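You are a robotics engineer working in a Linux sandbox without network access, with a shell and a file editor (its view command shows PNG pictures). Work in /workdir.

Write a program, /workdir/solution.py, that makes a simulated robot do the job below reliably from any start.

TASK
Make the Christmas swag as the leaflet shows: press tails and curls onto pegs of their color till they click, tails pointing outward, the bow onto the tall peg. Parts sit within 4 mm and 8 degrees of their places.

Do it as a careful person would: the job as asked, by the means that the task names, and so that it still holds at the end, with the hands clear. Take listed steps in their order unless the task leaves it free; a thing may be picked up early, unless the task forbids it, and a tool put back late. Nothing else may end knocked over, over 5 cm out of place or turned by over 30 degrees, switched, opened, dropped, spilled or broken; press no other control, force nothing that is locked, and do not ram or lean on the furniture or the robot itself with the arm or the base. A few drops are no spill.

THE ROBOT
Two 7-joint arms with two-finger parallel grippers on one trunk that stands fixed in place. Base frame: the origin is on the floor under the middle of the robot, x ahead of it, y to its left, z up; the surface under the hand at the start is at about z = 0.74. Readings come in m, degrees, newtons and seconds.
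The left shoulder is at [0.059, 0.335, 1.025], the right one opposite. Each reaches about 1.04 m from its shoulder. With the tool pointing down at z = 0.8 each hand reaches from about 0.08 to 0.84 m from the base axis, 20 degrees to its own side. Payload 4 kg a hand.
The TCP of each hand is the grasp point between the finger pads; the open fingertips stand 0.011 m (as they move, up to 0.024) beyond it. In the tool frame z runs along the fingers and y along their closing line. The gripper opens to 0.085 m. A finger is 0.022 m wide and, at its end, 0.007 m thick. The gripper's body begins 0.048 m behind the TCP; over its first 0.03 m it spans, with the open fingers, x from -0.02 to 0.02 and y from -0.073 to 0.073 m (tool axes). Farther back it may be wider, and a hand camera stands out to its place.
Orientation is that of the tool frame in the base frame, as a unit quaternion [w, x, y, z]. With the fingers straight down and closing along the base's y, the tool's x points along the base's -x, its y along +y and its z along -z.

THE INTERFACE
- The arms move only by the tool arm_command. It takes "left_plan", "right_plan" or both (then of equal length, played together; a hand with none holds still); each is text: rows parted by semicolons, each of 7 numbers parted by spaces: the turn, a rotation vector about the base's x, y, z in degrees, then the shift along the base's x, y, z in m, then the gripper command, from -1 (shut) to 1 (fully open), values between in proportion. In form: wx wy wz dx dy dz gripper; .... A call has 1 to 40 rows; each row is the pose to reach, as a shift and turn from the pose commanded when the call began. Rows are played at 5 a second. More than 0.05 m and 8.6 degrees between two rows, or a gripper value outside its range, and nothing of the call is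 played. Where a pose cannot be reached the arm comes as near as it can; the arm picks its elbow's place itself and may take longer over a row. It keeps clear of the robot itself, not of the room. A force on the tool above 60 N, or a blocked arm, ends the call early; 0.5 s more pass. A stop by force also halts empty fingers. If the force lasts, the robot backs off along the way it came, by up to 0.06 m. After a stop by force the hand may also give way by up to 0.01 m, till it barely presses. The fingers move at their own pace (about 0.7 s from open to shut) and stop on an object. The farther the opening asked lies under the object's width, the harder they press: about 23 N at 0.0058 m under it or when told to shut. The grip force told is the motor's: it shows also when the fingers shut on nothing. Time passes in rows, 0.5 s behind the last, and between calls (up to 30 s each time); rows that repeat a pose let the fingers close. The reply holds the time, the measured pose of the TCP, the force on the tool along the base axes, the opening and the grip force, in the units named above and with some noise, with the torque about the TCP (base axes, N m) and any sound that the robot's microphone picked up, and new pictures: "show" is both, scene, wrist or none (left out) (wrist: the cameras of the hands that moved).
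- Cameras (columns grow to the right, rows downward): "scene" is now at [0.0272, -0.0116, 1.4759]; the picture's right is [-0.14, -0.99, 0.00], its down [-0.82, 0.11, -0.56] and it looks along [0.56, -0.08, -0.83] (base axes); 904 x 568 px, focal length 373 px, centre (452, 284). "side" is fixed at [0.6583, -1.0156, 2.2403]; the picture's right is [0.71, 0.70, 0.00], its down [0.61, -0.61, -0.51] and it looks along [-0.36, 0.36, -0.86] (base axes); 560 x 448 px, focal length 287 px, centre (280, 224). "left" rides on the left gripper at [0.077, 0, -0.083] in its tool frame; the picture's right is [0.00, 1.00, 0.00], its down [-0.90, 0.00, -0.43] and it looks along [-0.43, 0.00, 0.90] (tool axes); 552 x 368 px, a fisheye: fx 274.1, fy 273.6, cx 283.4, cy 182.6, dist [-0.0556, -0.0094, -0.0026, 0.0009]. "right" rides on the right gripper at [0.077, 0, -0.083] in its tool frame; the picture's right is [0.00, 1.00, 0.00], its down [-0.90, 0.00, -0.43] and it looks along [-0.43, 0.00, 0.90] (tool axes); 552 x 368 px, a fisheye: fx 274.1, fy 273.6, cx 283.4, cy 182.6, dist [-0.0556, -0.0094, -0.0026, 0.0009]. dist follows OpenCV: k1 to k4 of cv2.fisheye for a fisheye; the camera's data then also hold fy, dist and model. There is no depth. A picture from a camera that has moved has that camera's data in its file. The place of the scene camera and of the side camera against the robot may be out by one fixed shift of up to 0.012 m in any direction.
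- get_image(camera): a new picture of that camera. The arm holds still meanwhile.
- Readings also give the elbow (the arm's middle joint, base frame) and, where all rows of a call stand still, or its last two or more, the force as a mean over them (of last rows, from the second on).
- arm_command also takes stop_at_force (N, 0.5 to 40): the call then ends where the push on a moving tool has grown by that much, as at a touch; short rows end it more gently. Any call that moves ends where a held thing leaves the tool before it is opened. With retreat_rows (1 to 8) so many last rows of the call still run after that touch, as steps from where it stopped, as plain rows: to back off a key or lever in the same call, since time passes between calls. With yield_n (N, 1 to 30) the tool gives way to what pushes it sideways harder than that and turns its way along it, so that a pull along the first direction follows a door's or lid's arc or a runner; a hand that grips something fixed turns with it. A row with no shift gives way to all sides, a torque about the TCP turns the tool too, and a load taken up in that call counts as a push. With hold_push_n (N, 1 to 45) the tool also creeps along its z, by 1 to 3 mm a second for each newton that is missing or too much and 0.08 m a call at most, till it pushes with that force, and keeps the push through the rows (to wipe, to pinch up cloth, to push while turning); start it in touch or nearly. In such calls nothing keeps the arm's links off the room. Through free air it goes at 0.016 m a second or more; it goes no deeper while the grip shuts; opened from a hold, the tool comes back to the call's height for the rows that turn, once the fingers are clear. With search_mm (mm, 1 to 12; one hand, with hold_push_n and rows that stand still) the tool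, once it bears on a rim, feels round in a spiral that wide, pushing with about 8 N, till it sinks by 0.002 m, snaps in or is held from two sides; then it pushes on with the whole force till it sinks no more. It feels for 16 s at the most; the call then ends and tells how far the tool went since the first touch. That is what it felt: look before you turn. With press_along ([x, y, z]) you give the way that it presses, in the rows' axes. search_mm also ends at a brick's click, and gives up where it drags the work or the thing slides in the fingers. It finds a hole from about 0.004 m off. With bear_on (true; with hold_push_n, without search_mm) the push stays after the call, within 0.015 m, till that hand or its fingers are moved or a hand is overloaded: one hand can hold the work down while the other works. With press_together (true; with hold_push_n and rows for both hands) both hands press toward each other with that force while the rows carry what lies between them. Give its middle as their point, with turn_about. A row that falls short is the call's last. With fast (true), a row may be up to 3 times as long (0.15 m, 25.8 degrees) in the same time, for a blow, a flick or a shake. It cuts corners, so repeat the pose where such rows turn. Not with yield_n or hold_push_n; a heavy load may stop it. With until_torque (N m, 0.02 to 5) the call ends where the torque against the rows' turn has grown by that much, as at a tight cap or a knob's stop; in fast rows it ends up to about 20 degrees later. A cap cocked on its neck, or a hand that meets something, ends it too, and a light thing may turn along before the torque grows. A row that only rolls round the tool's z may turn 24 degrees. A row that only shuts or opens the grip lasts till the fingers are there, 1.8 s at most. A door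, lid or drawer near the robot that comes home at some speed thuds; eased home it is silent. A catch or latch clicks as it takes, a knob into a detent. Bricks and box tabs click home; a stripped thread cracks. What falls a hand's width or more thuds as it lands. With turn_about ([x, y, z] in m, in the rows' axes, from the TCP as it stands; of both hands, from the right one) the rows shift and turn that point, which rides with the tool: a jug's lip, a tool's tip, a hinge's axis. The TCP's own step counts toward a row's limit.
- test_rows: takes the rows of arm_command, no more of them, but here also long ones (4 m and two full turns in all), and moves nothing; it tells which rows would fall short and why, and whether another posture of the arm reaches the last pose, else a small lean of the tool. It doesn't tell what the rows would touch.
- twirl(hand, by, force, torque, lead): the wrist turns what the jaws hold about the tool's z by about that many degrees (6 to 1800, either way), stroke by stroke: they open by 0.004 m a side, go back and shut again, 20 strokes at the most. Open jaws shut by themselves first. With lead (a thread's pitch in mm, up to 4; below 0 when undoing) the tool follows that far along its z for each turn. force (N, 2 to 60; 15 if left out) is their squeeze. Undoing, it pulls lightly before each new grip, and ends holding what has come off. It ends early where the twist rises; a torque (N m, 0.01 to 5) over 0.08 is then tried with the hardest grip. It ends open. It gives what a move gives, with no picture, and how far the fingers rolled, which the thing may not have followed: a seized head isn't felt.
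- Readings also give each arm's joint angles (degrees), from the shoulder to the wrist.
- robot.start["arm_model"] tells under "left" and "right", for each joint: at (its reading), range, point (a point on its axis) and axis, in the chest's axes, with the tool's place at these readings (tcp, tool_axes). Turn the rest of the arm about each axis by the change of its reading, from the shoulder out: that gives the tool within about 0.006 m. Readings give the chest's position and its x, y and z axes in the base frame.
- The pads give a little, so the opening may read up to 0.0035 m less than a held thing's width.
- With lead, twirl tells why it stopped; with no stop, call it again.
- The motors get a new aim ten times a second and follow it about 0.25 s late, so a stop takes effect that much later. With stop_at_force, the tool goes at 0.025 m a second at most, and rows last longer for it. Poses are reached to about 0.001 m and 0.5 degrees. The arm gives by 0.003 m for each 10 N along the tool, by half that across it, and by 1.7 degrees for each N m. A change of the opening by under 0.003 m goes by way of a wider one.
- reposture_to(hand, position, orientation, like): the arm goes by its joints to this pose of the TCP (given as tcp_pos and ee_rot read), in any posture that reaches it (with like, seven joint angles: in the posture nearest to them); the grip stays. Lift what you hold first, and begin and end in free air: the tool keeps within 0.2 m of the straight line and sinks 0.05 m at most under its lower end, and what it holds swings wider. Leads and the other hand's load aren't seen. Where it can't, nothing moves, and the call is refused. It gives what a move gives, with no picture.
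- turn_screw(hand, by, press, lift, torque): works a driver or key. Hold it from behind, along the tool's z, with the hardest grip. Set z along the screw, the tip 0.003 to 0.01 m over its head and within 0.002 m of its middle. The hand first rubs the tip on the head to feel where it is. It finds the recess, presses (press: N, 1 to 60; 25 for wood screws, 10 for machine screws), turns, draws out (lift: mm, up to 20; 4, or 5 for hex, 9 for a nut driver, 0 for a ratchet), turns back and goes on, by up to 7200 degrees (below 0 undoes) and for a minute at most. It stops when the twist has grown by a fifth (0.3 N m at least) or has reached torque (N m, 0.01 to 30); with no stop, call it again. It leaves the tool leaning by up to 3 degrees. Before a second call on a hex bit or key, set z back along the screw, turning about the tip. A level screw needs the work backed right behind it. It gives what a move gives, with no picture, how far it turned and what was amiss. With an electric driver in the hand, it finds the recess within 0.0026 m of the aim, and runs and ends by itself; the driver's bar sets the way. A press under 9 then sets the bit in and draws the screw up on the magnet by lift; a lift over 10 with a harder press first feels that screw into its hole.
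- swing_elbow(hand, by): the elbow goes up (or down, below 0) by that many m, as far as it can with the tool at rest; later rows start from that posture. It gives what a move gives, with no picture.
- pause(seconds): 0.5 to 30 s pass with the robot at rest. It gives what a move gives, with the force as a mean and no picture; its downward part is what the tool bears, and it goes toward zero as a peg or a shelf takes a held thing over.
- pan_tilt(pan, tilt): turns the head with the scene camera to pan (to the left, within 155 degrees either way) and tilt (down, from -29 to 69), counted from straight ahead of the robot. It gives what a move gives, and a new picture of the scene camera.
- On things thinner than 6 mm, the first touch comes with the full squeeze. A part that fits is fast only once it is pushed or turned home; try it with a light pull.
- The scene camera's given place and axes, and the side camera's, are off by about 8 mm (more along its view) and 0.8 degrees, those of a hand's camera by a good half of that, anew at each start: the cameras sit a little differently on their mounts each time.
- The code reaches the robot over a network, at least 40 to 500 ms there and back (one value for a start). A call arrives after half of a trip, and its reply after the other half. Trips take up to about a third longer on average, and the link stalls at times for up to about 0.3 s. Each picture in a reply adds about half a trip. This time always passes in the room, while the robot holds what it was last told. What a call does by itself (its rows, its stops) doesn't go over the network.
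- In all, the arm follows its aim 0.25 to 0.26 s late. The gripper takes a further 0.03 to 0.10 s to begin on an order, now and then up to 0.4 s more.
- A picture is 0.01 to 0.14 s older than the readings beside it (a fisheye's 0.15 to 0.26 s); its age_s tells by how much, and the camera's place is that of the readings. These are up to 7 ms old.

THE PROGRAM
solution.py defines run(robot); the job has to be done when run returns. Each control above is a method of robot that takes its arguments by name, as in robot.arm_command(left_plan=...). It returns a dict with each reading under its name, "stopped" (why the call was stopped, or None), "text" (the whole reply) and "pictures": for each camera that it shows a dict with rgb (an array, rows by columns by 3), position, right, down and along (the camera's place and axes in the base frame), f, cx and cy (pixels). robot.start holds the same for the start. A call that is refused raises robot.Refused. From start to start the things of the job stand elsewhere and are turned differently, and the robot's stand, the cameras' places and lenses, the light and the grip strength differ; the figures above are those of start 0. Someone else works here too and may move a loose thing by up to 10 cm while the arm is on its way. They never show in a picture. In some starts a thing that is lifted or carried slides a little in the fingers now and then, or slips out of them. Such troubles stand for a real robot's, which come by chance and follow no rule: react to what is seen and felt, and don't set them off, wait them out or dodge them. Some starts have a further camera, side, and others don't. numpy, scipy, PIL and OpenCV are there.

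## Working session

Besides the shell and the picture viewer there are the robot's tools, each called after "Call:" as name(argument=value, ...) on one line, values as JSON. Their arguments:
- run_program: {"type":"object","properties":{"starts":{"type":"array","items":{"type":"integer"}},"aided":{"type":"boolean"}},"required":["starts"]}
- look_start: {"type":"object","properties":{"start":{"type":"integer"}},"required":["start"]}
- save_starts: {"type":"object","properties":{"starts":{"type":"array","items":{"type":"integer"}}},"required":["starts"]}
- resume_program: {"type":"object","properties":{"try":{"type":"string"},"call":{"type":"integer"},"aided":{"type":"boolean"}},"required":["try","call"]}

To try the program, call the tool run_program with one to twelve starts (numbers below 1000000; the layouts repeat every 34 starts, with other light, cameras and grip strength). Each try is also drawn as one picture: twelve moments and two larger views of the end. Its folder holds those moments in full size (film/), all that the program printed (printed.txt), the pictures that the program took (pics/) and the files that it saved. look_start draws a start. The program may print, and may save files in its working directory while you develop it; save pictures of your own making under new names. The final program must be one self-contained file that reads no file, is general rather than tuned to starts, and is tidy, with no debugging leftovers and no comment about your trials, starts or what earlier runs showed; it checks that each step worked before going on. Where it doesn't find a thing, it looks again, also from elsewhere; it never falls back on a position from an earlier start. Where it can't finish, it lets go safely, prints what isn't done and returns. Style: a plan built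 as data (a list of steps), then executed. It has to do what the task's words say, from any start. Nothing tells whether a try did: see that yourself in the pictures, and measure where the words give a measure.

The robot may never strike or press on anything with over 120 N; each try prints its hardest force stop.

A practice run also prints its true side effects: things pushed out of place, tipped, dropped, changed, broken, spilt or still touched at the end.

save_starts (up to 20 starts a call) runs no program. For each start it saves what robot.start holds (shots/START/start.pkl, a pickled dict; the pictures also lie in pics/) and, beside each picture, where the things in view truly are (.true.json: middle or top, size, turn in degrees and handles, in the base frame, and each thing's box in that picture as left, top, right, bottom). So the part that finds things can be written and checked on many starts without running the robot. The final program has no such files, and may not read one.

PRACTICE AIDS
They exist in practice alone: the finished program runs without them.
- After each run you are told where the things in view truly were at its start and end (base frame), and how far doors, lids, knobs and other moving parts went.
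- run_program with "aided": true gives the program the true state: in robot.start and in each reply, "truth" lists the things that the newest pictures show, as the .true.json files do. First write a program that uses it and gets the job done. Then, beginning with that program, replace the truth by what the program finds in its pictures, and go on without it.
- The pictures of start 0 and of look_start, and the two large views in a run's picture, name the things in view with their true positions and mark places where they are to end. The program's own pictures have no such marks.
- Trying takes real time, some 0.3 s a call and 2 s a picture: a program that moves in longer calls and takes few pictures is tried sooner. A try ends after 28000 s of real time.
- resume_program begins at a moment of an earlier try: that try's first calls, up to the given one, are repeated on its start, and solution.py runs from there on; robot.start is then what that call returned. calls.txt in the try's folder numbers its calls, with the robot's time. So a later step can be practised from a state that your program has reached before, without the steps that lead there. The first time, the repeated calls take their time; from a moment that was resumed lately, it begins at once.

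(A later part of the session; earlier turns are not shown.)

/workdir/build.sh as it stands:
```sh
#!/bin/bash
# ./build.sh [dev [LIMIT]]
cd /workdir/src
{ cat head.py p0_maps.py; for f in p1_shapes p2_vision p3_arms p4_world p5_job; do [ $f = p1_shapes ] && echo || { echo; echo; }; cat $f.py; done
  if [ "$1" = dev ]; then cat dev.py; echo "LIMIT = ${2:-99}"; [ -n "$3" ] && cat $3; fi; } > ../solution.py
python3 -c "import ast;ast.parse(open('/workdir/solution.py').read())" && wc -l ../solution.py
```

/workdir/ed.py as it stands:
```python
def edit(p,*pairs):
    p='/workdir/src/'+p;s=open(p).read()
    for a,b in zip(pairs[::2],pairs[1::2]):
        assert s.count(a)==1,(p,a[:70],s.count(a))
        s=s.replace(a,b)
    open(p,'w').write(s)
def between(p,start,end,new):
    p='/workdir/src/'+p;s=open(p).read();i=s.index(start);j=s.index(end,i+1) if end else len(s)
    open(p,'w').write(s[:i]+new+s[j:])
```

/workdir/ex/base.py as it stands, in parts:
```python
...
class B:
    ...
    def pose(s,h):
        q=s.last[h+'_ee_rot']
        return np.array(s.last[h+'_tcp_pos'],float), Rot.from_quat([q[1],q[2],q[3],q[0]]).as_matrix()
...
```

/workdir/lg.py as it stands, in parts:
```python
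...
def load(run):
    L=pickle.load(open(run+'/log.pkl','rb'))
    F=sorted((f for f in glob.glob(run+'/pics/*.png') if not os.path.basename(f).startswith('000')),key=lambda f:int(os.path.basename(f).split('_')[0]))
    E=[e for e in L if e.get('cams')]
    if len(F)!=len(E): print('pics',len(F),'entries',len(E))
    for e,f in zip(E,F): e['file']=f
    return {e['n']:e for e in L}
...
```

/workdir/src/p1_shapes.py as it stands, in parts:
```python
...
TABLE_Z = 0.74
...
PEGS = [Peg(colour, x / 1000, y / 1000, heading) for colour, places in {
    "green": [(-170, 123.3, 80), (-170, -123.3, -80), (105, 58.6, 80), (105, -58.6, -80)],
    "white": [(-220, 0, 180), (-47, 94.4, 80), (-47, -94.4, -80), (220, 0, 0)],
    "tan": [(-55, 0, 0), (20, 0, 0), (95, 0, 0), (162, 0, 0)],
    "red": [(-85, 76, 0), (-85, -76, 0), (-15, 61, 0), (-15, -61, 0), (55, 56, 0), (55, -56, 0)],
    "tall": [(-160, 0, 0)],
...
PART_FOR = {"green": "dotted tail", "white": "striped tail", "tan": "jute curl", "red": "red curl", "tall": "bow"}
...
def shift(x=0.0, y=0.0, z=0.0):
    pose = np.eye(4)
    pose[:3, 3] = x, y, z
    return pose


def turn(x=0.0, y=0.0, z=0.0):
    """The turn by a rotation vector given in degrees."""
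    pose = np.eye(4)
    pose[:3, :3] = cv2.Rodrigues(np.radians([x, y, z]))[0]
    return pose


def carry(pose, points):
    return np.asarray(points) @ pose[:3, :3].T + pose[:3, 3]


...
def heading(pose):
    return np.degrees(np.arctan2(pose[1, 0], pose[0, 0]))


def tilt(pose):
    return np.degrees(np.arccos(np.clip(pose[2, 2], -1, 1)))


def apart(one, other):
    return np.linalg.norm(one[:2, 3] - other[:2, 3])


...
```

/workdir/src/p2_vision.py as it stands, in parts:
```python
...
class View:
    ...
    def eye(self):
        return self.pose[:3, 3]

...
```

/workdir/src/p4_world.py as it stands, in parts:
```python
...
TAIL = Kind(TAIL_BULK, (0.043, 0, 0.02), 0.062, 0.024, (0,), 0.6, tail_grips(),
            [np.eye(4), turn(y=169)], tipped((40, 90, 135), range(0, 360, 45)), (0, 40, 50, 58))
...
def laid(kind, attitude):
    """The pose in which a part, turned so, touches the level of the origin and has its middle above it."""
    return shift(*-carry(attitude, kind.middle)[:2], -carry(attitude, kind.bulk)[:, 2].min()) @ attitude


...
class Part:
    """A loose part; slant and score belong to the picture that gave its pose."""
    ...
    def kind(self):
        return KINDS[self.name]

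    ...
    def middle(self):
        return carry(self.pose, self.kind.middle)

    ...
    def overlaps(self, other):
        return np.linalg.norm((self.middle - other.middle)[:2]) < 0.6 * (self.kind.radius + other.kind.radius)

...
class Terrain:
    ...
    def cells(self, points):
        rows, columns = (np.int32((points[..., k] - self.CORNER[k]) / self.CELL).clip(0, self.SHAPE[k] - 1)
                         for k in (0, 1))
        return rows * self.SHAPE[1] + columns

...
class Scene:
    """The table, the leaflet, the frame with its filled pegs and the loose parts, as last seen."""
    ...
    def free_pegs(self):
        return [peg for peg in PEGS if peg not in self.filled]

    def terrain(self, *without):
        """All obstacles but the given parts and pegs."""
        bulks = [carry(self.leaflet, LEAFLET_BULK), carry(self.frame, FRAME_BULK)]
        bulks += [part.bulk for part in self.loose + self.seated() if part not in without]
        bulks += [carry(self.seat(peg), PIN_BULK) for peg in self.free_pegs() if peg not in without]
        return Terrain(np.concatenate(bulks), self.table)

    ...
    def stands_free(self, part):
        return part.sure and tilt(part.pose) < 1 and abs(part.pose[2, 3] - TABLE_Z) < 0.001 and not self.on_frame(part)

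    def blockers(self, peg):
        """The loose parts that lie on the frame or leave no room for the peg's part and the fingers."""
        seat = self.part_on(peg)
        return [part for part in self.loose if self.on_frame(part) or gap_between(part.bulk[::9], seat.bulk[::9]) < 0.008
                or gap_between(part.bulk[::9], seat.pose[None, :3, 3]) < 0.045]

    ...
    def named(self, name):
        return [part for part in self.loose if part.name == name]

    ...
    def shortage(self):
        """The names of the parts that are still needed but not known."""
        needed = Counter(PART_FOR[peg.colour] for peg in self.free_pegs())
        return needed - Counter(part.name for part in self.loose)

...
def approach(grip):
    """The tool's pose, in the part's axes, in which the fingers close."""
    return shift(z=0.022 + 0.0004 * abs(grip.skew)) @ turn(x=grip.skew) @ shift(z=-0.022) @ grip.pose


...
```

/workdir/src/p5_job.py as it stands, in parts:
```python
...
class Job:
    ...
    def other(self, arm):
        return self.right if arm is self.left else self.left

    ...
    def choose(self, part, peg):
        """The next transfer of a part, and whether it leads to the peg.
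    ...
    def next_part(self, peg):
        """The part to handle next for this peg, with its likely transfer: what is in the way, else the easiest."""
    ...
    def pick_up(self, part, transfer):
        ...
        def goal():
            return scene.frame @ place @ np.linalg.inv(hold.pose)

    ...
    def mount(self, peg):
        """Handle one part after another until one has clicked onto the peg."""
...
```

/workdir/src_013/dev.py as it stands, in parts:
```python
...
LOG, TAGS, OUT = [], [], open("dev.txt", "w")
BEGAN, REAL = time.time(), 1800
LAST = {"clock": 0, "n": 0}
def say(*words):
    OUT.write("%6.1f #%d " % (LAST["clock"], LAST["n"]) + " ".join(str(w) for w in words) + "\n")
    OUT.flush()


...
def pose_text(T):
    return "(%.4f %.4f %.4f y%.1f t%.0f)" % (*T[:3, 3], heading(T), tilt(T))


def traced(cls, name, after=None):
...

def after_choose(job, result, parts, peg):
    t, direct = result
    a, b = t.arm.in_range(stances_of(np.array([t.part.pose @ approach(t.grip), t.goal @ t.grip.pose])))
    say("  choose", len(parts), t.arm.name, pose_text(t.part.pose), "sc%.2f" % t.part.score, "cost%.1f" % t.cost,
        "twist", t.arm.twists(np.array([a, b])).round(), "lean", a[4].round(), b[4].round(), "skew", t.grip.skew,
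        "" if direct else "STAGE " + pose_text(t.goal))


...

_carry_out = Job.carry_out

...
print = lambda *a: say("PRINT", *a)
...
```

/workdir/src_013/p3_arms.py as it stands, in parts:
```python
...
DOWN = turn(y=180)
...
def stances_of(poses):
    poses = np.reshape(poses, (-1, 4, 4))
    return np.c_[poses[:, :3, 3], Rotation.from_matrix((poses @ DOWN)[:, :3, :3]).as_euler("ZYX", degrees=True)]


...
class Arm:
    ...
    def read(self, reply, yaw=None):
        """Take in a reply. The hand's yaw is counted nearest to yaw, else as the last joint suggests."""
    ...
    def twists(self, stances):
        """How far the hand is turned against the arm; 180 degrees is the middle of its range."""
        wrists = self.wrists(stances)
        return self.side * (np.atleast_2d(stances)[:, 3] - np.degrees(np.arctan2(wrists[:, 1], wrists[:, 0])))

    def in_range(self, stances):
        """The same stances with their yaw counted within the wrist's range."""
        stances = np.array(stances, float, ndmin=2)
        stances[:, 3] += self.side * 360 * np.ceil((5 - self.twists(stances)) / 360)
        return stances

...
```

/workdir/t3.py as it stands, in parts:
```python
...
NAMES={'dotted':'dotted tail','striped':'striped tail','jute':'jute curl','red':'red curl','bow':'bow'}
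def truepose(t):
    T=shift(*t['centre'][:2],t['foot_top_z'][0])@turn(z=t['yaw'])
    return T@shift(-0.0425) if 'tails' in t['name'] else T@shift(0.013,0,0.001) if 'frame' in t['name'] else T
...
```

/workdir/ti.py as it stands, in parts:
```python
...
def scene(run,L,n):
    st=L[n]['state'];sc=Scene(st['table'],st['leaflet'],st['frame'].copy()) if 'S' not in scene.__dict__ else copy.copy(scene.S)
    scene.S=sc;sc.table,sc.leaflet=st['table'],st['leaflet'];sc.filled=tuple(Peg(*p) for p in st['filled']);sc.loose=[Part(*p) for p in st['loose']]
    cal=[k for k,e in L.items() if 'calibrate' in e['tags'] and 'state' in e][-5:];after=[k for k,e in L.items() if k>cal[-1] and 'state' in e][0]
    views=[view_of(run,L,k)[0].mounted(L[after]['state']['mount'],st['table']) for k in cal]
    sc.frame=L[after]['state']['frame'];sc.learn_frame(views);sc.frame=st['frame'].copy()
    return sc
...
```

```bash
cd /workdir && cat src/p5_job.py
```

```text
# ---------------------------------------------------------------- the job

# The looks from which a hand's camera is calibrated: place along the frame, twist of the hand, slant.
CALIBRATION_LOOKS = [(0.11, 120, 0), (-0.11, 120, 0), (0, 180, 35), (0, 240, 0), (0, 300, 35)]
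# Where a part is tried, in m from where its peg was seen, until it clicks.
PECKS = [(0, 0)] + [(radius * np.cos(angle), radius * np.sin(angle)) for radius, count in ((0.0028, 6), (0.0055, 12))
                    for angle in np.linspace(0, 2 * np.pi, count, endpoint=False)]


class Job:
    def __init__(self, robot):
        self.robot = robot
        self.left, self.right = self.arms = Arm(robot, "left"), Arm(robot, "right")
        self.scene, self.active, self.lost_at, self.trouble = None, self.left, None, None

    # Moving and looking.

    def other(self, arm):
        return self.right if arm is self.left else self.left

    def park(self, arm):
        if np.linalg.norm(arm.stance[:3] - arm.park[:3]) > 0.02:
            arm.follow(find_route(arm, arm.park, self.scene.terrain()))

    def travel(self, arm, stance):
        """Take a hand to a stance; the other arm makes room first."""
        self.park(self.other(arm))
        self.active = arm
        if arm is self.left:
            arm.raise_elbow()
        arm.follow(find_route(arm, arm.in_range(stance)[0], self.scene.terrain()))

    def hover(self, arm, pose):
        self.travel(arm, lifted(stances_of(pose), load_of(arm)))

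    def rise(self, arm):
        arm.follow(line_through([arm.stance, *lifted(arm.stance, load_of(arm))], 0.025))

    def picture(self, arm):
        return arm.picture().mounted(arm.mount, self.scene.table)

    def look_at(self, arm, point, radius, near=None, **options):
        near = self.twisted(arm, point, 180) if near is None else near
        self.travel(arm, find_viewpoint(arm, np.array(point), radius, self.scene.terrain(), near, **options))
        return self.picture(arm)

    def twisted(self, arm, point, twist):
        """The upright stance over a point with the hand twisted by so much."""
        stance = np.array([*point[:2], CARRY_Z, 0, 0, 0])
        stance[3] = arm.side * (twist - arm.twists(stance)[0])
        return stance

    # Getting to know the scene.

    def unwind(self, arm):
        arm.fingers(WIDEST)
        arm.unwind()

    def overview(self, pan):
        view = View(self.robot.pan_tilt(pan=pan, tilt=55)["pictures"]["scene"])
        return view.mounted(np.eye(4), self.scene.table if self.scene else np.array([[0.3, -0.5], [0.8, 0.5]]))

    def find_scene(self):
        for pan in (0, 15, -15):
            view = self.overview(pan)
            table = find_table([view], (0.05, 0.45), (-0.95, -0.45))
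            view.mounted(np.eye(4), table)
            (leaflet, leaflet_score), (frame, frame_score) = find_leaflet(view, table), find_frame(view, (), table)
            if min(leaflet_score, frame_score) > 0.5:
                self.scene = Scene(table, leaflet, frame)
                return
        raise Setback("the frame and the leaflet are not to be seen")

    def calibrate(self, arm):
        """Find how the hand's camera sits on its mount, from the pegs as several looks show them."""
        scene, views = self.scene, []
        for along, twist, slant in CALIBRATION_LOOKS:
            point = carry(scene.frame, (along, 0, DISC_Z))
            views.append(self.look_at(arm, point, 0.07, self.twisted(arm, point, twist), slant=slant))
        for first in (True, False):
            sights = []
            for view in views:
                if first:
                    scene.frame = settle((), scene.frame, [view], (0.008, 0.004))[0]
                sights += [(view, (peg.x, peg.y, DISC_Z), view.project(place + (0, 0, DISC_Z)))
                           for peg, place in scene.pegs_in(view).items() if place is not None and peg.colour != "tall"]
            if len(sights) < 20:
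                raise Setback("too few pegs in sight")
            arm.mount, scene.frame, error = fit_mount(sights, scene.frame)
            for view in views:
                view.mounted(arm.mount, scene.table)
        if error > 0.7:
            raise Setback("the looks at the frame disagree")
        scene.learn_frame(views)

    def measure_table(self):
        """Place the table's edges exactly, with the right hand's camera."""
        scene, (front, right) = self.scene, self.scene.table[0]
        view = self.look_at(self.right, (front + 0.1, right + 0.12, TABLE_Z), 0.12, height=0.36)
        scene.table = find_table([view], (front - 0.04, front + 0.04), (right - 0.06, right + 0.06))
        scene.observe(view)

    # Keeping track of the frame and the loose parts.

    def check_frame(self, arm, view, focus=None):
        """Follow the frame in a picture. True if it is there, False if not, None if the picture cannot tell."""
        scene, before = self.scene, self.scene.frame
        view = view.without(arm.hold.bulk) if arm.hold else view
        found = scene.follow_frame(view, focus)
        if found is False:
            scene.frame = settle(scene.filled, before, [view], (0.012, 0.008, 0.004))[0]
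            found = bool(scene.follow_frame(view, focus))
            scene.frame = scene.frame if found else before
        return found

    def seek_frame(self):
        """Find the frame anew with the head's camera, in case it has been moved."""
        scene = self.scene
        self.park(self.active)
        frame, score = find_frame(self.overview(0), scene.filled, scene.table)
        if score > 0.4 and max(apart(frame @ shift(x), scene.frame @ shift(x)) for x in (-0.2, 0.2)) > 0.025:
            scene.frame = frame
            scene.loose = [part for part in scene.loose if not any(part.overlaps(other) for other in scene.seated())]

    def sight_peg(self, arm, peg):
        """Go and look at a free peg, and seek the frame if the peg is not where it was."""
        scene, before, near = self.scene, self.scene.seat(peg), arm.stance
        for slant in (0, 15, 25):
            view = self.look_at(arm, carry(scene.frame, (peg.x, peg.y, DISC_Z)), 0.02, near, slant=slant)
            if self.check_frame(arm, view, peg):
                if apart(before, scene.seat(peg)) > 0.015:
                    raise Setback("the frame has been moved")
                return
            self.seek_frame()
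        self.lost_at = before[:3, 3]
        raise Setback(f"the {peg.colour} peg is not to be seen")

    def digest(self, arm, view):
        if self.check_frame(arm, view) is False:
            self.seek_frame()
        self.scene.observe(view)

    def identify(self, arm, names, point):
        """Look at a place from above and from three sides to find which part lies there, and how."""
        views = [self.look_at(arm, point, 0.07, height=0.27)]
        self.check_frame(arm, views[0])
        views += [self.look_at(arm, point, 0.07, arm.stance, slant=22, bearing=bearing) for bearing in (60, 180, 300)]
        self.scene.identify(names, point, views)

    def arm_for(self, point):
        return self.active if point[1] * self.active.side > -0.1 else self.other(self.active)

    def search(self, point, height, oddity):
        """Look down on a place, and more closely at what is odder there than given, while parts are missing."""
        scene, arm = self.scene, self.arm_for(point)
        view = self.look_at(arm, (*point[:2], TABLE_Z), 0.12, height=height)
        self.digest(arm, view)
        for place in scene.oddities(view, oddity)[:2]:
            if scene.shortage():
                self.identify(arm, list(scene.shortage()), place)

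    def take_stock(self):
        """Look over the table, first where something was lost, until all parts still needed are known."""
        scene = self.scene
        if self.lost_at is not None:
            place, self.lost_at = self.lost_at, None
            self.search(place, 0.34, 0.08)
        for columns, height, oddity in ((6, 0.34, np.inf), (7, 0.27, 0.12)):
            points = list(grid(np.linspace(*scene.table[:, 0] + (0.13, -0.13), 3),
                               np.linspace(*scene.table[:, 1] + (0.12, -0.12), columns)))
            point = self.active.tool[:2, 3]
            while points and scene.shortage():
                point = points.pop(np.argmin([np.linalg.norm(other - point) + 0.3 * (self.arm_for(other) is not self.active)
                                              for other in points]))
                self.search(point, height, oddity)

    def examine(self, part, transfer):
        """Look at a part afresh, with the hand that will probably fetch it. Returns it as now seen."""
        scene, arm, radius = self.scene, transfer.arm or self.arm_for(part.middle), part.kind.radius
        near = arm.in_range(stances_of(part.pose @ transfer.grip.pose))[0] if transfer.arm else None
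        view = self.look_at(arm, part.middle, radius, near, height=max(0.24, 4 * radius))
        scene.loose.remove(part)
        self.digest(arm, view)
        seen = scene.successor(part)
        if seen and scene.stands_free(seen):
            view = scene.backed(view, [other for other in scene.loose if other is not seen])
            if seen.kind is CURL:
                turns = [seen.pose @ turn(z=angle) for angle in range(0, 180, 15)]
                seen.pose = max(turns, key=lambda pose: Template(seen.name, pose, view, 0.003).scores(pose[None])[0][0])
            seen.pose = settle(seen.name, seen.pose, [view], (0.002, 0.0012))[0]
        elif seen or scene.shortage()[part.name]:
            scene.loose = [other for other in scene.loose if other is not seen]
            self.identify(arm, [part.name], (seen or part).middle)
            seen = scene.successor(seen or part)
        if not seen:
            self.lost_at = part.middle
            raise Setback(f"the {part.name} is no longer where it was")
        return seen

    # Choosing what to do.

    def picks(self, part, terrain):
        return [Access(arm, part.kind.grips, part.pose, terrain, part.kind.spread, 0.5 * (arm is not self.active))
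                for arm in self.arms]

    def seats(self, peg):
        """The ways in which the arms can hold a part as it sits on the peg."""
        kind, terrain = self.scene.part_on(peg).kind, self.scene.terrain(peg)
        skewed = np.where([grip.skew for grip in kind.grips], np.inf, 0)
        return [Access(arm, kind.grips, self.scene.seat(peg) @ turn(z=angle), terrain, surcharge=skewed)
                for arm in self.arms for angle in kind.turns]

    def stopover(self, part, terrain, spots, rest, onward):
        """The best transfer of a part to lie in this rest at one of the spots. Onward prices the way on from there."""
        kind, picks, best = part.kind, self.picks(part, terrain), NO_TRANSFER
        usable = [pick.arm for pick in picks if np.isfinite(pick.check(np.arange(len(kind.grips))).costs).any()]
        tilts = kind.rightings if tilt(part.pose) - tilt(rest) > 60 else (0,)
        releases = {angle: laid(kind, turn(y=angle) @ rest) for angle in tilts}
        for place in [spot @ turn(z=angle) for spot in spots for angle in range(0, 360, 45)]:
            first = best_transfer(picks, [Access(arm, kind.grips, place @ pose, terrain, surcharge=4 + angle / 12)
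                                          for arm in usable for angle, pose in releases.items()])
            if first.cost < best.cost:
                total = first.cost + onward(Part(part.name, place @ releases[0]))
                best = first._replace(cost=total) if total < best.cost else best
            if best.cost < 9:
                break
        return best

    def choose(self, part, peg):
        """The next transfer of a part, and whether it leads to the peg.

        A part that cannot go there at once is put upright on a free spot; one that cannot be put upright
        from where it lies is first laid somewhere better.
        """
        scene, kind = self.scene, part.kind
        terrain, seats = scene.terrain(part), self.seats(peg)
        spots = scene.free_spots(kind, terrain)

        def to_peg(part):
            return best_transfer(self.picks(part, terrain), seats)

        def upright(part, spots):
            return self.stopover(part, terrain, spots, kind.rests[0], lambda there: min(to_peg(there).cost, 12))

        ready = scene.stands_free(part) and part not in scene.blockers(peg) and part.name == PART_FOR[peg.colour]
        best = direct = to_peg(part) if ready else NO_TRANSFER
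        if best.cost > 8:
            best = min(best, upright(part, spots), key=cost_of)
        for rest in kind.rests[1:] if best.cost > 28 else ():
            best = min(best, self.stopover(part, terrain, spots[:8], rest,
                                           lambda there: upright(there, [shift(*there.middle[:2], TABLE_Z)]).cost),
                       key=cost_of)
        if best is NO_TRANSFER:
            raise Setback(f"no way to fetch the {part.name}")
        return best, best is direct

    def next_part(self, peg):
        """The part to handle next for this peg, with its likely transfer: what is in the way, else the easiest."""
        scene, name = self.scene, PART_FOR[peg.colour]
        if self.lost_at is not None or not scene.named(name):
            self.take_stock()
        if scene.blockers(peg):
            return max(scene.blockers(peg), key=lambda part: part.middle[2]), NO_TRANSFER
        if not scene.named(name):
            raise Setback(f"no {name} is to be found")
        seats = self.seats(peg)
        options = [(part, best_transfer(self.picks(part, scene.terrain(part)), seats) if tilt(part.pose) < 20
                    else NO_TRANSFER) for part in scene.named(name)]
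        return min(options, key=lambda option: option[1].cost)

    # Handling a part.

    def pick_up(self, part, transfer):
        scene, arm, grip = self.scene, transfer.arm, transfer.grip
        arm.asked = grip.width + part.kind.spread
        goal = part.pose @ approach(grip)
        self.hover(arm, goal)
        arm.straight(shift(z=0.04) @ goal)
        pose, score, share = settle(part.name, part.pose, [scene.backed(self.picture(arm))], (0.002,))
        if share > 0.5 and (score < 0.25 or scene.stands_free(part) and (score < 0.4 or apart(pose, part.pose) > 0.007)):
            raise Setback(f"the {part.name} has been moved")
        arm.spoilt = np.vstack([arm.spoilt, arm.in_range(stances_of(goal))])
        if not arm.straight(goal, 0.005, touch=6):
            raise Setback(f"the fingers met something by the {part.name}")
        arm.fingers(0)
        if abs(arm.opening - grip.width) > 0.004 + abs(grip.skew) / 3000:
            raise Setback(f"the fingers did not close on the {part.name} as they should")
        view = self.picture(arm)
        scene.loose.remove(part)
        arm.spoilt = arm.spoilt[:-1]
        arm.hold = Hold(part.name, np.linalg.inv(view.tool) @ part.pose, arm.opening)
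        arm.hold.learn(view)
        arm.straight(shift(z=0.02) @ arm.tool, 0.01)

    def let_go(self, arm):
        hold, arm.hold = arm.hold, None
        arm.fingers(hold.width + RELEASE)
        arm.straight(shift(z=0.035) @ arm.tool, 0.01)

    def set_down(self, arm, goal):
        hold = arm.hold
        self.hover(arm, goal @ np.linalg.inv(hold.pose))
        hold.follow(self.picture(arm))
        goal = goal @ np.linalg.inv(hold.pose)
        arm.straight(shift(z=0.025) @ goal)
        arm.straight(shift(z=-0.012) @ goal, 0.002, touch=2.5)
        self.scene.loose.append(Part(hold.name, arm.tool @ hold.pose))
        self.let_go(arm)

    def press_on(self, arm, peg, seat):
        """Press the held part onto the peg, feeling round for the pin, until it clicks."""
        scene, hold = self.scene, arm.hold
        place, gripped = np.linalg.inv(scene.frame) @ seat, hold.pose

        def goal():
            return scene.frame @ place @ np.linalg.inv(hold.pose)

        def look():
            view = self.picture(arm)
            if not hold.follow(view) or angle_between(hold.pose[:3, 2], gripped[:3, 2]) > 18:
                raise Setback(f"the {hold.name} sits badly in the fingers")
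            return self.check_frame(arm, view, peg)

        self.hover(arm, goal())
        if not look():
            self.sight_peg(arm, peg)
            self.hover(arm, goal())
        if not arm.straight(shift(z=PIN_LENGTH + 0.02) @ goal(), 0.005, touch=5):
            self.lost_at = seat[:3, 3]
            raise Setback(f"the {hold.name} met something above its peg")
        arm.heard = ""
        try:
            for dx, dy in PECKS:
                look()
                aim = shift(dx, dy) @ goal()
                arm.straight(shift(z=PIN_LENGTH + 0.005) @ aim, 0.005, touch=6)
                arm.straight(shift(z=-0.005) @ aim, 0.002, touch=5)
                if "snap" not in arm.heard and arm.tool[2, 3] < aim[2, 3] + 0.6 * PIN_LENGTH:
                    arm.straight(shift(z=-0.008) @ arm.tool, 0.002, touch=15)
                if "snap" in arm.heard:
                    return
                arm.straight(shift(z=max(0.0, aim[2, 3] + PIN_LENGTH - arm.tool[2, 3]) + 0.006) @ arm.tool, 0.006)
        finally:
            if "snap" in arm.heard:
                scene.filled += (peg,)
                if arm.hold:
                    self.let_go(arm)
        self.lost_at = seat[:3, 3]
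        raise Setback(f"the {hold.name} did not click")

    def mount(self, peg):
        """Handle one part after another until one has clicked onto the peg."""
        scene = self.scene
        for _ in range(8):
            if peg in scene.filled:
                return
            part = self.examine(*self.next_part(peg))
            own_peg = next((other for other in [peg] + PEGS
                            if PART_FOR[other.colour] == part.name and other not in scene.filled), None)
            transfer, direct = self.choose(part, own_peg or peg)
            self.pick_up(part, transfer)
            if direct and own_peg is peg:
                self.press_on(transfer.arm, peg, transfer.goal)
            else:
                self.set_down(transfer.arm, transfer.goal)
        if peg not in scene.filled:
            raise Setback("no part comes to a place from which it can be mounted")

    def regroup(self):
        """After a setback: get the hand out from between the parts, and put down what it holds."""
        arm = self.active
        if arm.hold is None and arm.asked == 0:
            self.lost_at = arm.tool[:3, 3]
            arm.fingers(arm.opening + 0.012)
        try:
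            self.rise(arm)
        except Setback:
            arm.unwind()
        if arm.hold:
            kind, terrain = KINDS[arm.hold.name], self.scene.terrain()
            held = [Grip(np.linalg.inv(arm.hold.pose), arm.hold.width, 0)]
            releases = [laid(kind, rest) for rest in kind.rests + tipped(kind.rightings[1:], [0])]
            goals = [Access(arm, held, spot @ turn(z=angle) @ release, terrain,
                            surcharge=3 * apart(spot, arm.tool) + tilt(release) / 12).check(np.arange(1))
                     for spot in self.scene.free_spots(kind, terrain) for angle in range(0, 360, 45) for release in releases]
            self.set_down(arm, min(goals, key=lambda goal: goal.costs[0]).pose)

    def withdraw(self):
        self.park(self.active)

    def carry_out(self, step):
        """Try a step until it works, a few times at most. Returns what was wrong in the end, or None."""
        for _ in range(step.tries):
            try:
                if self.trouble and self.scene:
                    self.regroup()
                self.trouble = None
                step.action(*step.arguments)
                break
            except (Setback, self.robot.Refused) as setback:
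                self.trouble = str(setback)
                print(f"{step.what}: {self.trouble}")
        return self.trouble


Step = namedtuple("Step", "what action arguments tries vital")


def plan_for(job):
    """The steps of the job; the parts go on in the leaflet's order."""
    return [
        *[Step(f"raise the {arm.name} hand", job.unwind, (arm,), 2, True) for arm in job.arms],
        Step("find the table, the leaflet and the frame", job.find_scene, (), 2, True),
        *[Step(f"calibrate the {arm.name} camera", job.calibrate, (arm,), 3, True) for arm in job.arms],
        Step("measure the table", job.measure_table, (), 2, False),
        Step("find the parts", job.take_stock, (), 3, False),
        *[Step(f"press a {PART_FOR[peg.colour]} onto the {peg.colour} peg at {peg.x:+.3f}, {peg.y:+.3f}",
               job.mount, (peg,), 6, False) for peg in PEGS],
        Step("clear the hands", job.withdraw, (), 2, False),
    ]


def run(robot):
    job = Job(robot)
    undone = []
    for step in plan_for(job):
        trouble = job.carry_out(step)
        if trouble:
            undone.append(f"{step.what} ({trouble})")
            if step.vital:
                break
    print("Not done: " + "; ".join(undone) if undone else "All parts clicked onto their pegs.")
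```

```bash
cd /workdir && cat t11.py | head -70; cat lg.py; cat ti.py; cat d.sh; cat ed.py
```

```text
# offline feasibility of the planner on all layouts (true poses)
from t3 import *
import json
S=pickle.load(open('scenes2.pkl','rb'))
class R: pass
for s in map(int,sys.argv[1:]) if sys.argv[1:] else range(34):
    r=R();r.start=pickle.load(open(f'shots/{s}/start.pkl','rb'));job=Job(r)
    job.scene=sc=Scene.__new__(Scene);sc.table,sc.leaflet,sc.frame,ls=S[s];sc.leaflet=sc.leaflet if ls>0.44 else shift(sc.table[1,0]-0.2,sc.table[:,1].mean()+0.04,TABLE_Z);sc.filled=();sc.loose=[]
    for f in os.listdir(f'shots/{s}/pics'):
        if f.endswith('true.json'):
            T=json.load(open(f'shots/{s}/pics/'+f));T=T if isinstance(T,list) else T['things']
            for t in T:
                if 'frame' in t['name']: sc.frame=truepose(t);sc.frame[2,3]=TABLE_Z;continue
                q=Part([NAMES[k] for k in NAMES if k in t['name']][0],truepose(t));q.pose[2,3]=TABLE_Z
                if not any(apart(q.pose,o.pose)<0.01 for o in sc.loose): sc.loose.append(q)
    sc.loose.append(Part('bow',shift(sc.table[1,0]-0.1,sc.table[0,1]+0.3,TABLE_Z)@turn(z=s*47)))
    if any(sc.loose[-1].overlaps(o) for o in sc.loose[:-1]): sc.loose=[o for o in sc.loose[:-1] if not o.overlaps(sc.loose[-1])]+sc.loose[-1:]
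    out=[];t0=time.time()
    for peg in PEGS[:12]:
        for it in range(3):
            parts=[p for p in sc.loose if p.name==PART_FOR[peg.colour]]
            if not parts: out.append('-');break
            try: tr,direct=job.choose(parts,peg)
            except Setback as e: out.append('FAIL');break
            st=stances_of(tr.goal@tr.grip.pose)[0]
            out.append('%s%.0f%s%s'%(tr.arm.name[0],tr.cost,'(%d)'%round(st[4]) if abs(st[4])>1 else '','' if direct else 'S%d>'%tr.grip.skew));job.active=tr.arm
            if direct: sc.loose.remove(tr.part);break
            tr.part.pose=tr.goal
        sc.filled+=(peg,)
    print(s,' '.join(out),round(time.time()-t0),flush=True)
# helpers to replay logged pictures of dev runs
from t3 import *
import json,glob
def load(run):
    L=pickle.load(open(run+'/log.pkl','rb'))
    F=sorted((f for f in glob.glob(run+'/pics/*.png') if not os.path.basename(f).startswith('000')),key=lambda f:int(os.path.basename(f).split('_')[0]))
    E=[e for e in L if e.get('cams')]
    if len(F)!=len(E): print('pics',len(F),'entries',len(E))
    for e,f in zip(E,F): e['file']=f
    return {e['n']:e for e in L}
def scene_of(st):
    sc=Scene.__new__(Scene);sc.table,sc.leaflet,sc.frame=st['table'],st['leaflet'],st['frame'].copy()
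    sc.filled=tuple(Peg(*p) for p in st['filled']);sc.loose=[Part(*p) for p in st['loose']];return sc
def view_of(run,L,n):
    e=L[n];st=e['state'];c=st['arm'];p=dict(e['cams'][c]);p['rgb']=cv2.imread(e['file'])[...,::-1]
    v=View(p);v.tool=st['tool'];v.hidden=[box_points(b,0.01) for b in hand_boxes(st['opening'])]
    hold=st['hold'] and Hold(*st['hold'][:3])

    return v.mounted(st['mount'],st['table']),scene_of(st),hold
def drawn(v,sc=None):
    im=np.clip(v.rgb*200,0,255).astype(np.uint8)[...,::-1].copy()
    e=cv2.morphologyEx(v.clear,cv2.MORPH_GRADIENT,np.ones((2,2)))>0;im[e]=(255,255,0)
    if sc:
        for peg in PEGS:
            cv2.circle(im,tuple(np.int32(v.project(carry(sc.frame,(peg.x,peg.y,DISC_Z))))),2,(255,0,255),-1)
    return im
# offline test of observe / oddities / identify on logged pictures
from lg import *
def scene(run,L,n):
    st=L[n]['state'];sc=Scene(st['table'],st['leaflet'],st['frame'].copy()) if 'S' not in scene.__dict__ else copy.copy(scene.S)
    scene.S=sc;sc.table,sc.leaflet=st['table'],st['leaflet'];sc.filled=tuple(Peg(*p) for p in st['filled']);sc.loose=[Part(*p) for p in st['loose']]
    cal=[k for k,e in L.items() if 'calibrate' in e['tags'] and 'state' in e][-5:];after=[k for k,e in L.items() if k>cal[-1] and 'state' in e][0]
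    views=[view_of(run,L,k)[0].mounted(L[after]['state']['mount'],st['table']) for k in cal]
    sc.frame=L[after]['state']['frame'];sc.learn_frame(views);sc.frame=st['frame'].copy()
    return sc
def txt(p): return '%s(%.3f %.3f %.3f t%.0f s%.2f)'%(p.name[:3],*p.middle,tilt(p.pose),p.score)
def overlay(v,parts):
    im=drawn(v)
    for p in parts:
        px=np.int32(v.project(carry(p.pose,look_of(p.name,0.0013)[:,:3]))).clip(0,(551,367));m=np.zeros(im.shape[:2],np.uint8);m[px[:,1],px[:,0]]=1
        m=cv2.morphologyEx(m,cv2.MORPH_CLOSE,np.ones((3,3)));im[cv2.morphologyEx(m,cv2.MORPH_GRADIENT,np.ones((2,2)))>0]=(255,0,0)
    return im
if __name__=='__main__':
    ims=[];lab=[]
    for a in sys.argv[1:]:
        run,ns=a.split(':');run='runs/'+run.replace('_','_start');L=load(run);ns=[int(n) for n in ns.split(',')]
        sc=scene(run,L,ns[0]);views=[view_of(run,L,n)[0] for n in ns]
        for p in sc.loose: p.slant=90
        f,q,sh=settle(sc.filled,sc.frame,views,(0.008,0.004,0.002))
        if sh>0.3: sc.frame=f
        def enter(seen,apart,sc=sc):
            if len(apart)>4: print('     best',txt(seen))
            Scene.enter(sc,seen,apart)
        t0=time.time();before=list(sc.loose);sc.observe(views[0]);t1=time.time()
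        print(a,'%.1fs'%(t1-t0),'new',*[txt(p) for p in sc.loose if p not in before],'gone',*[txt(p) for p in before if p not in sc.loose],'short',dict(sc.shortage()))
        odd=sc.oddities(views[0],0.08);print('  odd',[np.round(o[:2],3).tolist() for o in odd])
        if len(views)>1:
            sc.enter=enter
            for o in odd[:2]:
                sc.loose=[p for p in sc.loose if np.hypot(*(p.middle-o)[:2])>0.04]
                before=list(sc.loose);t0=time.time();sc.identify(list(sc.shortage()),o,views);print('  id %.0fs'%(time.time()-t0),*[txt(p) for p in sc.loose if p not in before])
        sc.__dict__.pop('enter',0);print('  true',*['%s%s t%d'%(t['name'][:3],t['centre'],t['tilt']) for t in L[ns[0]]['truth'] if t.get('tilt',0)>3])
        for v in views[:2]: ims.append(overlay(v,sc.loose));lab.append(a)
        b=sc.backed(views[0],sc.loose);ims.append(np.uint8(np.clip(b.backdrop*200,0,255))[...,::-1].copy());lab.append('')
    mont(ims,3,0.8,labels=lab)
#!/bin/bash
# d.sh RUN_START from to
grep -v PRINT /workdir/runs/${1/_/_start}/dev.txt | awk -v a=$2 -v b=$3 '{n=substr($2,2)+0; if(n>=a&&n<=b)print}' | sed -E 's/^ *[0-9.]+ //; s/0.7400 //g; s/ +/ /g; s/[()'"'"',]//g' | cut -c1-${4:-130}
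def edit(p,*pairs):
    p='/workdir/src/'+p;s=open(p).read()
    for a,b in zip(pairs[::2],pairs[1::2]):
        assert s.count(a)==1,(p,a[:70],s.count(a))
        s=s.replace(a,b)
    open(p,'w').write(s)
def between(p,start,end,new):
    p='/workdir/src/'+p;s=open(p).read();i=s.index(start);j=s.index(end,i+1) if end else len(s)
    open(p,'w').write(s[:i]+new+s[j:])
```

```bash
cd /workdir && nproc && cat t3.py | head -40 && python3 - <<'E'
from ed import *
edit('p4_world.py','''    def terrain(self, *without):''','''    def fill(self, peg):
        self.filled += (peg,)
        self.loose = [part for part in self.loose if self.peg_for(part)]

    def peg_for(self, part):
        return next((peg for peg in self.free_pegs() if PART_FOR[peg.colour] == part.name), None)

    def terrain(self, *without):''')
edit('p5_job.py','''                scene.filled += (peg,)
''','''                scene.fill(peg)
''','''            own_peg = next((other for other in [peg] + PEGS
                            if PART_FOR[other.colour] == part.name and other not in scene.filled), None)
            transfer, direct = self.choose(part, own_peg or peg)
            self.pick_up(part, transfer)
            if direct and own_peg is peg:
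''','''            transfer, direct = self.choose(part, peg if part.name == PART_FOR[peg.colour] else scene.peg_for(part))
            self.pick_up(part, transfer)
            if direct and part.name == PART_FOR[peg.colour]:
''')
E
cat > t14.py <<'E'
# offline feasibility of recovery planning: disturbed part at random places
from t3 import *
import json
S=pickle.load(open('scenes2.pkl','rb'))
class R: pass
def setup(s):
    r=R();r.start=pickle.load(open(f'shots/{s}/start.pkl','rb'));job=Job(r)
    job.scene=sc=Scene.__new__(Scene);sc.table,sc.leaflet,sc.frame,ls=S[s];sc.leaflet=sc.leaflet if ls>0.44 else shift(sc.table[1,0]-0.2,sc.table[:,1].mean()+0.04,TABLE_Z);sc.filled=();sc.loose=[]
    for f in os.listdir(f'shots/{s}/pics'):
        if f.endswith('true.json'):
            T=json.load(open(f'shots/{s}/pics/'+f));T=T if isinstance(T,list) else T['things']
            for t in T:
                if 'frame' in t['name']: sc.frame=truepose(t);sc.frame[2,3]=TABLE_Z;continue
                q=Part([NAMES[k] for k in NAMES if k in t['name']][0],truepose(t),0,0.95);q.pose[2,3]=TABLE_Z
                if not any(apart(q.pose,o.pose)<0.01 for o in sc.loose): sc.loose.append(q)
    sc.loose.append(Part('bow',shift(sc.table[1,0]-0.1,sc.table[0,1]+0.3,TABLE_Z)@turn(z=s*47),0,0.95))
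    if any(sc.loose[-1].overlaps(o) for o in sc.loose[:-1]): sc.loose=[o for o in sc.loose[:-1] if not o.overlaps(sc.loose[-1])]+sc.loose[-1:]
    return job,sc
def chain(job,sc,part,peg):
    out=[]
    for it in range(4):
        t0=time.time()
        try: tr,direct=job.choose(part,peg)
        except Setback as e: out.append('FAIL(%.0fs)'%(time.time()-t0));return out,False
        a,b=stances_of(np.array([part.pose@tr.grip.pose,tr.goal@tr.grip.pose]))
        out.append('%s%.0f[%d>%d%s]%s'%(tr.arm.name[0],tr.cost,round(a[4]),round(b[4]),' t%d'%tilt(tr.goal) if tilt(tr.goal)>1 else '','(%.0fs)'%(time.time()-t0) if time.time()-t0>2 else ''));job.active=tr.arm
        if direct: return out,True
        g=tr.goal
        if 1<tilt(g)<70: g=shift(*carry(g,part.kind.middle)[:2],TABLE_Z)@turn(z=heading(g))@laid(part.kind,np.eye(4))
        part.pose=g
    return out,False
if __name__=='__main__':
  mode=sys.argv[1]
  for s in map(int,sys.argv[2:]) if sys.argv[2:] else range(34):
    job,sc=setup(s);rng=np.random.default_rng(s);t0=time.time();out=[]
    if mode=='plain':
        for peg in PEGS[:12]:
            if sc.named(PART_FOR[peg.colour]):
                for k in range(4):
                    part,tr=job.next_part(peg)
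                    own=part.name==PART_FOR[peg.colour]
                    o,ok=chain(job,sc,part,peg if own else sc.peg_for(part))
                    out.append(('' if own else 'B:')+'>'.join(o))
                    if own or not ok:
                        sc.loose.remove(part);break
            sc.filled+=(peg,)
    else:
        n0=0 if mode=='tail' else 8
        sc.filled=tuple(PEGS[:n0]);sc.loose=[p for p in sc.loose if n0==0 or p.kind is not TAIL];peg=PEGS[n0]
        part=sc.named(PART_FOR[peg.colour])[0];home=part.pose.copy();ter=sc.terrain(part)
        for k in range(5):
            while True:
                xy=rng.uniform(sc.table[0]+0.05,sc.table[1]-0.05) if k>1 else rng.choice(sc.named(part.name)).middle[:2]+rng.normal(0,0.08,2)
                if (xy<sc.table[0]+0.04).any() or (xy>sc.table[1]-0.04).any(): continue
                part.pose=shift(*xy,TABLE_Z)@turn(z=rng.uniform(0,360))@laid(part.kind,part.kind.rests[1])
                if ter.heights.ravel()[ter.cells(part.bulk)].max()<TABLE_Z+0.001: break
            o,ok=chain(job,sc,part,peg);out.append('(%.2f,%.2f)'%tuple(xy)+'>'.join(o));part.pose=home
    print(s,' '.join(out),round(time.time()-t0),flush=True)
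E
./build.sh && (timeout 560 python3 t14.py plain 0 1 2 3 13 22)
```

```text
2
import time,pickle,sys,os
for f in('head','p0_maps','p1_shapes','p2_vision','p3_arms','p4_world','p5_job'):
    if os.path.exists(f'src/{f}.py'): exec(compile(open(f'src/{f}.py').read(),f'src/{f}.py','exec'))
from mont import *
np.set_printoptions(suppress=True,precision=4,linewidth=160)
C=pickle.load(open('cal8.pkl','rb'));Q=pickle.load(open('cal10.pkl','rb'));C[1,'left'],C[1,'right']=Q['left'],Q['right']
TAB=np.array([[0.18,-0.71],[0.88,0.68]])
def mk(p,s=1,tab=None):
    h=p[1];d=p[3];q=d[h+'_ee_rot'];T=shift(*d[h+'_tcp_pos']);T[:3,:3]=Rotation.from_quat([*q[1:],q[0]]).as_matrix()
    m=C[s,h];v=View(p[2]);v.tool=T;v.hidden=[box_points(b,0.01) for b in hand_boxes(d[h+'_grip_width'])]
    return v.mounted(shift(*m[:3])@turn(*np.degrees(m[3:6])),TAB if tab is None else tab)
NAMES={'dotted':'dotted tail','striped':'striped tail','jute':'jute curl','red':'red curl','bow':'bow'}
def truepose(t):
    T=shift(*t['centre'][:2],t['foot_top_z'][0])@turn(z=t['yaw'])
    return T@shift(-0.0425) if 'tails' in t['name'] else T@shift(0.013,0,0.001) if 'frame' in t['name'] else T
def show(v,items,box=None):
    im=np.clip(v.rgb*200,0,255).astype(np.uint8);syn=np.full_like(im,200)
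    for look,T in items:
        P=carry(T,look[:,:3]);o=np.argsort(-np.linalg.norm(P-v.eye,axis=1));uv=np.round(v.project(P[o])).astype(int)
        ok=(uv>=0).all(1)&(uv<im.shape[1::-1]).all(1);syn[uv[ok,1],uv[ok,0]]=np.clip(look[o][ok,3:]*200,0,255)
    e=cv2.morphologyEx(v.clear,cv2.MORPH_GRADIENT,np.ones((2,2)))>0;im[e]=(0,255,255)
    return im[...,::-1],syn[...,::-1]
1908 ../solution.py
0 l0[0>0] l4[-10>-10] l13[20>20](3s)>r1[0>0] l6[10>10] r1[0>0] r2[0>0] r5[0>0] B:r0[0>0] B:r0[0>0] B:r0[0>0] B:r0[0>0] l1[0>0] l0[0>0] l1[15>15] l2[15>15] 19
1 l1[0>0] l4[0>0] l8[-20>-20](3s)>l0[0>0] l8[30>30](4s) r2[10>10] r1[0>0] r3[0>0] r4[-20>-20] l1[0>0] l0[0>0] l0[0>0] l1[0>0] 19
2 l2[0>0] l0[0>0] l4[0>0] l1[0>0] r1[0>0] r2[0>0] r4[-20>-20] r9[-20>-20]>r1[10>10] l1[0>0] l0[0>0] l0[0>0] l3[15>15] 14
3 l0[0>0] l3[0>0] l0[0>0] l2[0>0] l1[0>0] r1[0>0] r2[0>0] B:r1[15>15] B:r1[15>15] B:r1[15>15] B:r1[15>15] l1[0>0] l0[0>0] l1[0>0] l1[15>15] 15
13 l0[0>0] l2[0>0] l7[0>0] l6[-10>-10] r1[0>0] r1[0>0] r3[0>0] B:r0[0>0] B:r0[0>0] B:r0[0>0] B:r0[0>0] l1[0>0] l0[0>0] l1[0>0] l3[30>30] 15
22 l1[0>0] l0[0>0] l5[0>0] l24[-40>-40](3s)>l0[0>0] B:l0[0>0] B:l0[0>0] B:l0[0>0] B:l0[0>0] r2[0>0] r1[0>0] l4[30>30] l0[0>0] l0[0>0] l1[15>15] l2[15>15] 19src/p5_job.py:210: UserWarning: Gimbal lock detected. Setting third angle to zero since it is not possible to uniquely determine all angles.
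  return [Access(arm, kind.grips, self.scene.seat(peg) @ turn(z=angle), terrain, surcharge=skewed)
src/p5_job.py:203: UserWarning: Gimbal lock detected. Setting third angle to zero since it is not possible to uniquely determine all angles.
  return [Access(arm, part.kind.grips, part.pose, terrain, part.kind.spread, 0.5 * (arm is not self.active))
src/p5_job.py:220: UserWarning: Gimbal lock detected. Setting third angle to zero since it is not possible to uniquely determine all angles.
  first = best_transfer(picks, [Access(arm, kind.grips, place @ pose, terrain, surcharge=4 + angle / 12)
```

```bash
cd /workdir && python3 - <<'E'
from ed import *
edit('p3_arms.py','''    poses = np.reshape(poses, (-1, 4, 4))
    return np.c_[poses[:, :3, 3], Rotation.from_matrix((poses @ DOWN)[:, :3, :3]).as_euler("ZYX", degrees=True)]
''','''    poses = np.reshape(poses, (-1, 4, 4)) @ DOWN
    angles = (np.arctan2(poses[:, 1, 0], poses[:, 0, 0]), np.arcsin(np.clip(-poses[:, 2, 0], -1, 1)),
              np.arctan2(poses[:, 2, 1], poses[:, 2, 2]))
    return np.c_[poses[:, :3, 3], np.degrees(angles).T]
''')
edit('p5_job.py','''        scene, kind = self.scene, part.kind
        terrain, seats = scene.terrain(part), self.seats(peg)
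''','''        scene, kind, fits = self.scene, part.kind, part.name == PART_FOR[peg.colour]
        terrain, seats = scene.terrain(part), self.seats(peg if fits else scene.peg_for(part))
''','''        ready = scene.stands_free(part) and part not in scene.blockers(peg) and part.name == PART_FOR[peg.colour]
''','''        ready = fits and scene.stands_free(part) and part not in scene.blockers(peg)
''','''self.choose(part, peg if part.name == PART_FOR[peg.colour] else scene.peg_for(part))''','self.choose(part, peg)',
'''            if direct and part.name == PART_FOR[peg.colour]:''','            if direct:')
s=open('t14.py').read().replace("peg if own else sc.peg_for(part))","peg,own)").replace("def chain(job,sc,part,peg):","def chain(job,sc,part,peg,own=True):").replace("        part.pose=g\n","        part.pose=g\n        if not own: return out,True\n").replace("'B:'","'B'+part.name[:3]+':'")
open('t14.py','w').write(s)
E
(timeout 560 python3 t14.py plain 0 3 13 22 > /tmp/a.txt 2>&1 &  timeout 560 python3 t14.py tail 0 1 2 3 4 5 > /tmp/b.txt 2>&1; wait; cat /tmp/a.txt /tmp/b.txt)
```

```text
0 l0[0>0] l4[-10>-10] l13[20>20](4s)>r1[0>0] l6[10>10] r1[0>0] r2[0>0] r5[0>0] Bred:r8[15>15](2s) r2[-10>-10] l1[0>0] l0[0>0] l1[15>15] l2[15>15] 20
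3 l0[0>0] l3[0>0] l0[0>0] l2[0>0] l1[0>0] r1[0>0] r2[0>0] Bred:l7[15>15] r1[0>0] l1[0>0] l0[0>0] l1[0>0] l1[15>15] 14
13 l0[0>0] l2[0>0] l7[0>0] l6[-10>-10] r1[0>0] r1[0>0] r3[0>0] Bred:r9[30>30] r4[-20>-20] l1[0>0] l0[0>0] l1[0>0] l3[30>30] 14
22 l1[0>0] l0[0>0] l5[0>0] l24[-40>-40](4s)>l0[0>0] Bred:l4[0>0] r1[0>0] r2[0>0] r2[0>0] l4[30>30] l0[0>0] l0[0>0] l1[15>15] l2[15>15] 18
0 (0.30,0.41)FAIL(0s) (0.31,0.39)l30[-19>-19 t169](17s)>l21[-49>62 t58](7s)>l0[0>0] (0.68,-0.30)r29[4>4 t169](29s)>r21[64>-47 t58](8s)>l1[0>0] (0.33,0.03)l21[-49>62 t58](12s)>l0[0>0] (0.87,0.30)l22[49>-62 t58](6s)>l0[0>0] 83
1 (0.34,0.52)FAIL(8s) (0.24,0.42)l34[-26>-26 t169](10s)>l20[-49>62 t58](11s)>l0[0>0] (0.54,-0.51)r22[59>-52 t58](6s)>l1[0>0] (0.25,0.02)r21[64>-47 t58](9s)>l1[0>0] (0.27,0.17)l20[-49>62 t58](9s)>l0[0>0] 54
2 (0.37,0.59)l28[4>4 t169](17s)>l22[-49>62 t58](9s)>r1[0>0] (0.34,0.55)l29[19>19 t169](18s)>l21[64>-47 t58](9s)>r2[10>10] (0.60,0.09)r28[11>11 t169](28s)>r21[64>-47 t58](9s)>r1[0>0] (0.73,-0.42)FAIL(0s) (0.60,-0.19)r28[-4>-4 t169](27s)>r21[64>-47 t58](8s)>r1[0>0] 126
3 (0.32,0.52)l20[64>-47 t58](7s)>l0[0>0] (0.35,0.60)FAIL(0s) (0.91,0.45)FAIL(0s) (0.36,-0.09)l21[64>-47 t58](6s)>l0[0>0] (0.84,0.68)FAIL(0s) 15
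4 (0.41,0.43)l22[-49>62 t58](4s)>l0[0>0] (0.48,0.50)l22[-49>62 t58](4s)>l0[0>0] (0.75,0.60)FAIL(0s) (0.91,0.53)FAIL(0s) (0.77,-0.56)r32[26>26 t169](10s)>r21[-49>62 t58](4s)>l1[0>0] 23
5 (0.29,0.29)l31[26>26 t169](26s)>r23[-49>62 t58](12s)>l2[0>0] (0.28,0.40)l31[26>26 t169](34s)>r23[-49>62 t58](16s)>l2[0>0] (0.53,0.16)l30[26>26 t169](34s)>r23[-49>62 t58](14s)>l2[0>0] (0.27,0.17)l23[-49>62 t58](13s)>l2[0>0] (0.24,0.20)l22[-49>62 t58](14s)>l2[0>0] 165
```

```bash
cd /workdir && python3 - <<'E'
from ed import *
between('dev.py','def after_choose','_carry_out = ','''def part_text(p):
    return "%s%s s%.2f" % (p.name[:3], pose_text(p.pose), p.score)


def after_choose(job, result, part, peg):
    t, direct = result
    a, b = t.arm.in_range(stances_of(np.array([part.pose @ approach(t.grip), t.goal @ t.grip.pose])))
    say("  choose", t.arm.name[0], part_text(part), "c%.1f" % t.cost,
        "tw", t.arm.twists(np.array([a, b])).round(), "ln", a[4].round(), b[4].round(), "sk", t.grip.skew,
        "" if direct else "STAGE " + pose_text(t.goal))


def after_identify(job, result, arm, names, point):
    near = [p for p in job.scene.loose if np.hypot(*(p.middle - point)[:2]) < 0.08]
    say("  identify", [n[:3] for n in names], np.round(point[:2], 3), *[part_text(p) for p in near])


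def after_check(job, result, arm, view, peg=None):
    if peg or result is False:
        say("  frame", result, pose_text(job.scene.frame), arm.hold and pose_text(LAST["grip"] @ arm.hold.pose))


def after_pick(job, result, part, t):
    LAST.update(grip=t.grip.pose)
    say("  held w%.4f" % t.arm.opening, pose_text(t.grip.pose @ t.arm.hold.pose))


for _n, _a in dict(picture=after_picture, choose=after_choose, identify=after_identify, check_frame=after_check, pick_up=after_pick,
                   calibrate=lambda j, r, arm: say("calibrated", arm.name, (arm.mount[:3, 3] * 1000).round(1), Rotation.from_matrix(arm.mount[:3, :3]).as_rotvec(degrees=True).round(2), pose_text(j.scene.frame)),
                   measure_table=lambda j, r: say("table", j.scene.table.ravel(), "leaflet", pose_text(j.scene.leaflet)),
                   find_scene=lambda j, r: say("scene", j.scene.table.ravel(), pose_text(j.scene.frame)),
                   take_stock=lambda j, r: say("stock", len(j.scene.loose), "short", dict(j.scene.shortage())),
                   seek_frame=lambda j, r: say("  sought", pose_text(j.scene.frame)),
                   press_on=lambda j, r, arm, peg, seat: say("  SNAP", len(j.scene.filled), "touches", sum("press_on" in e["tags"] and e["kw"].get("stop_at_force") == 5 for e in LOG[LAST.get("mark", 0):]) - 1),
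                   examine=None, set_down=lambda j, r, *a: say("  set down"), sight_peg=None, look_at=None, park=None, rise=None,
                   regroup=None, let_go=None, search=None, travel=None, mount=None).items():
    traced(Job, _n, _a)

''')
edit('dev.py','time.time(), 1800','time.time(), 3600')
E
./build.sh dev 99; (nohup python3 t14.py curl 0 1 2 3 4 5 6 7 > /tmp/c.txt 2>&1 &)
```

```text
2068 ../solution.py
```

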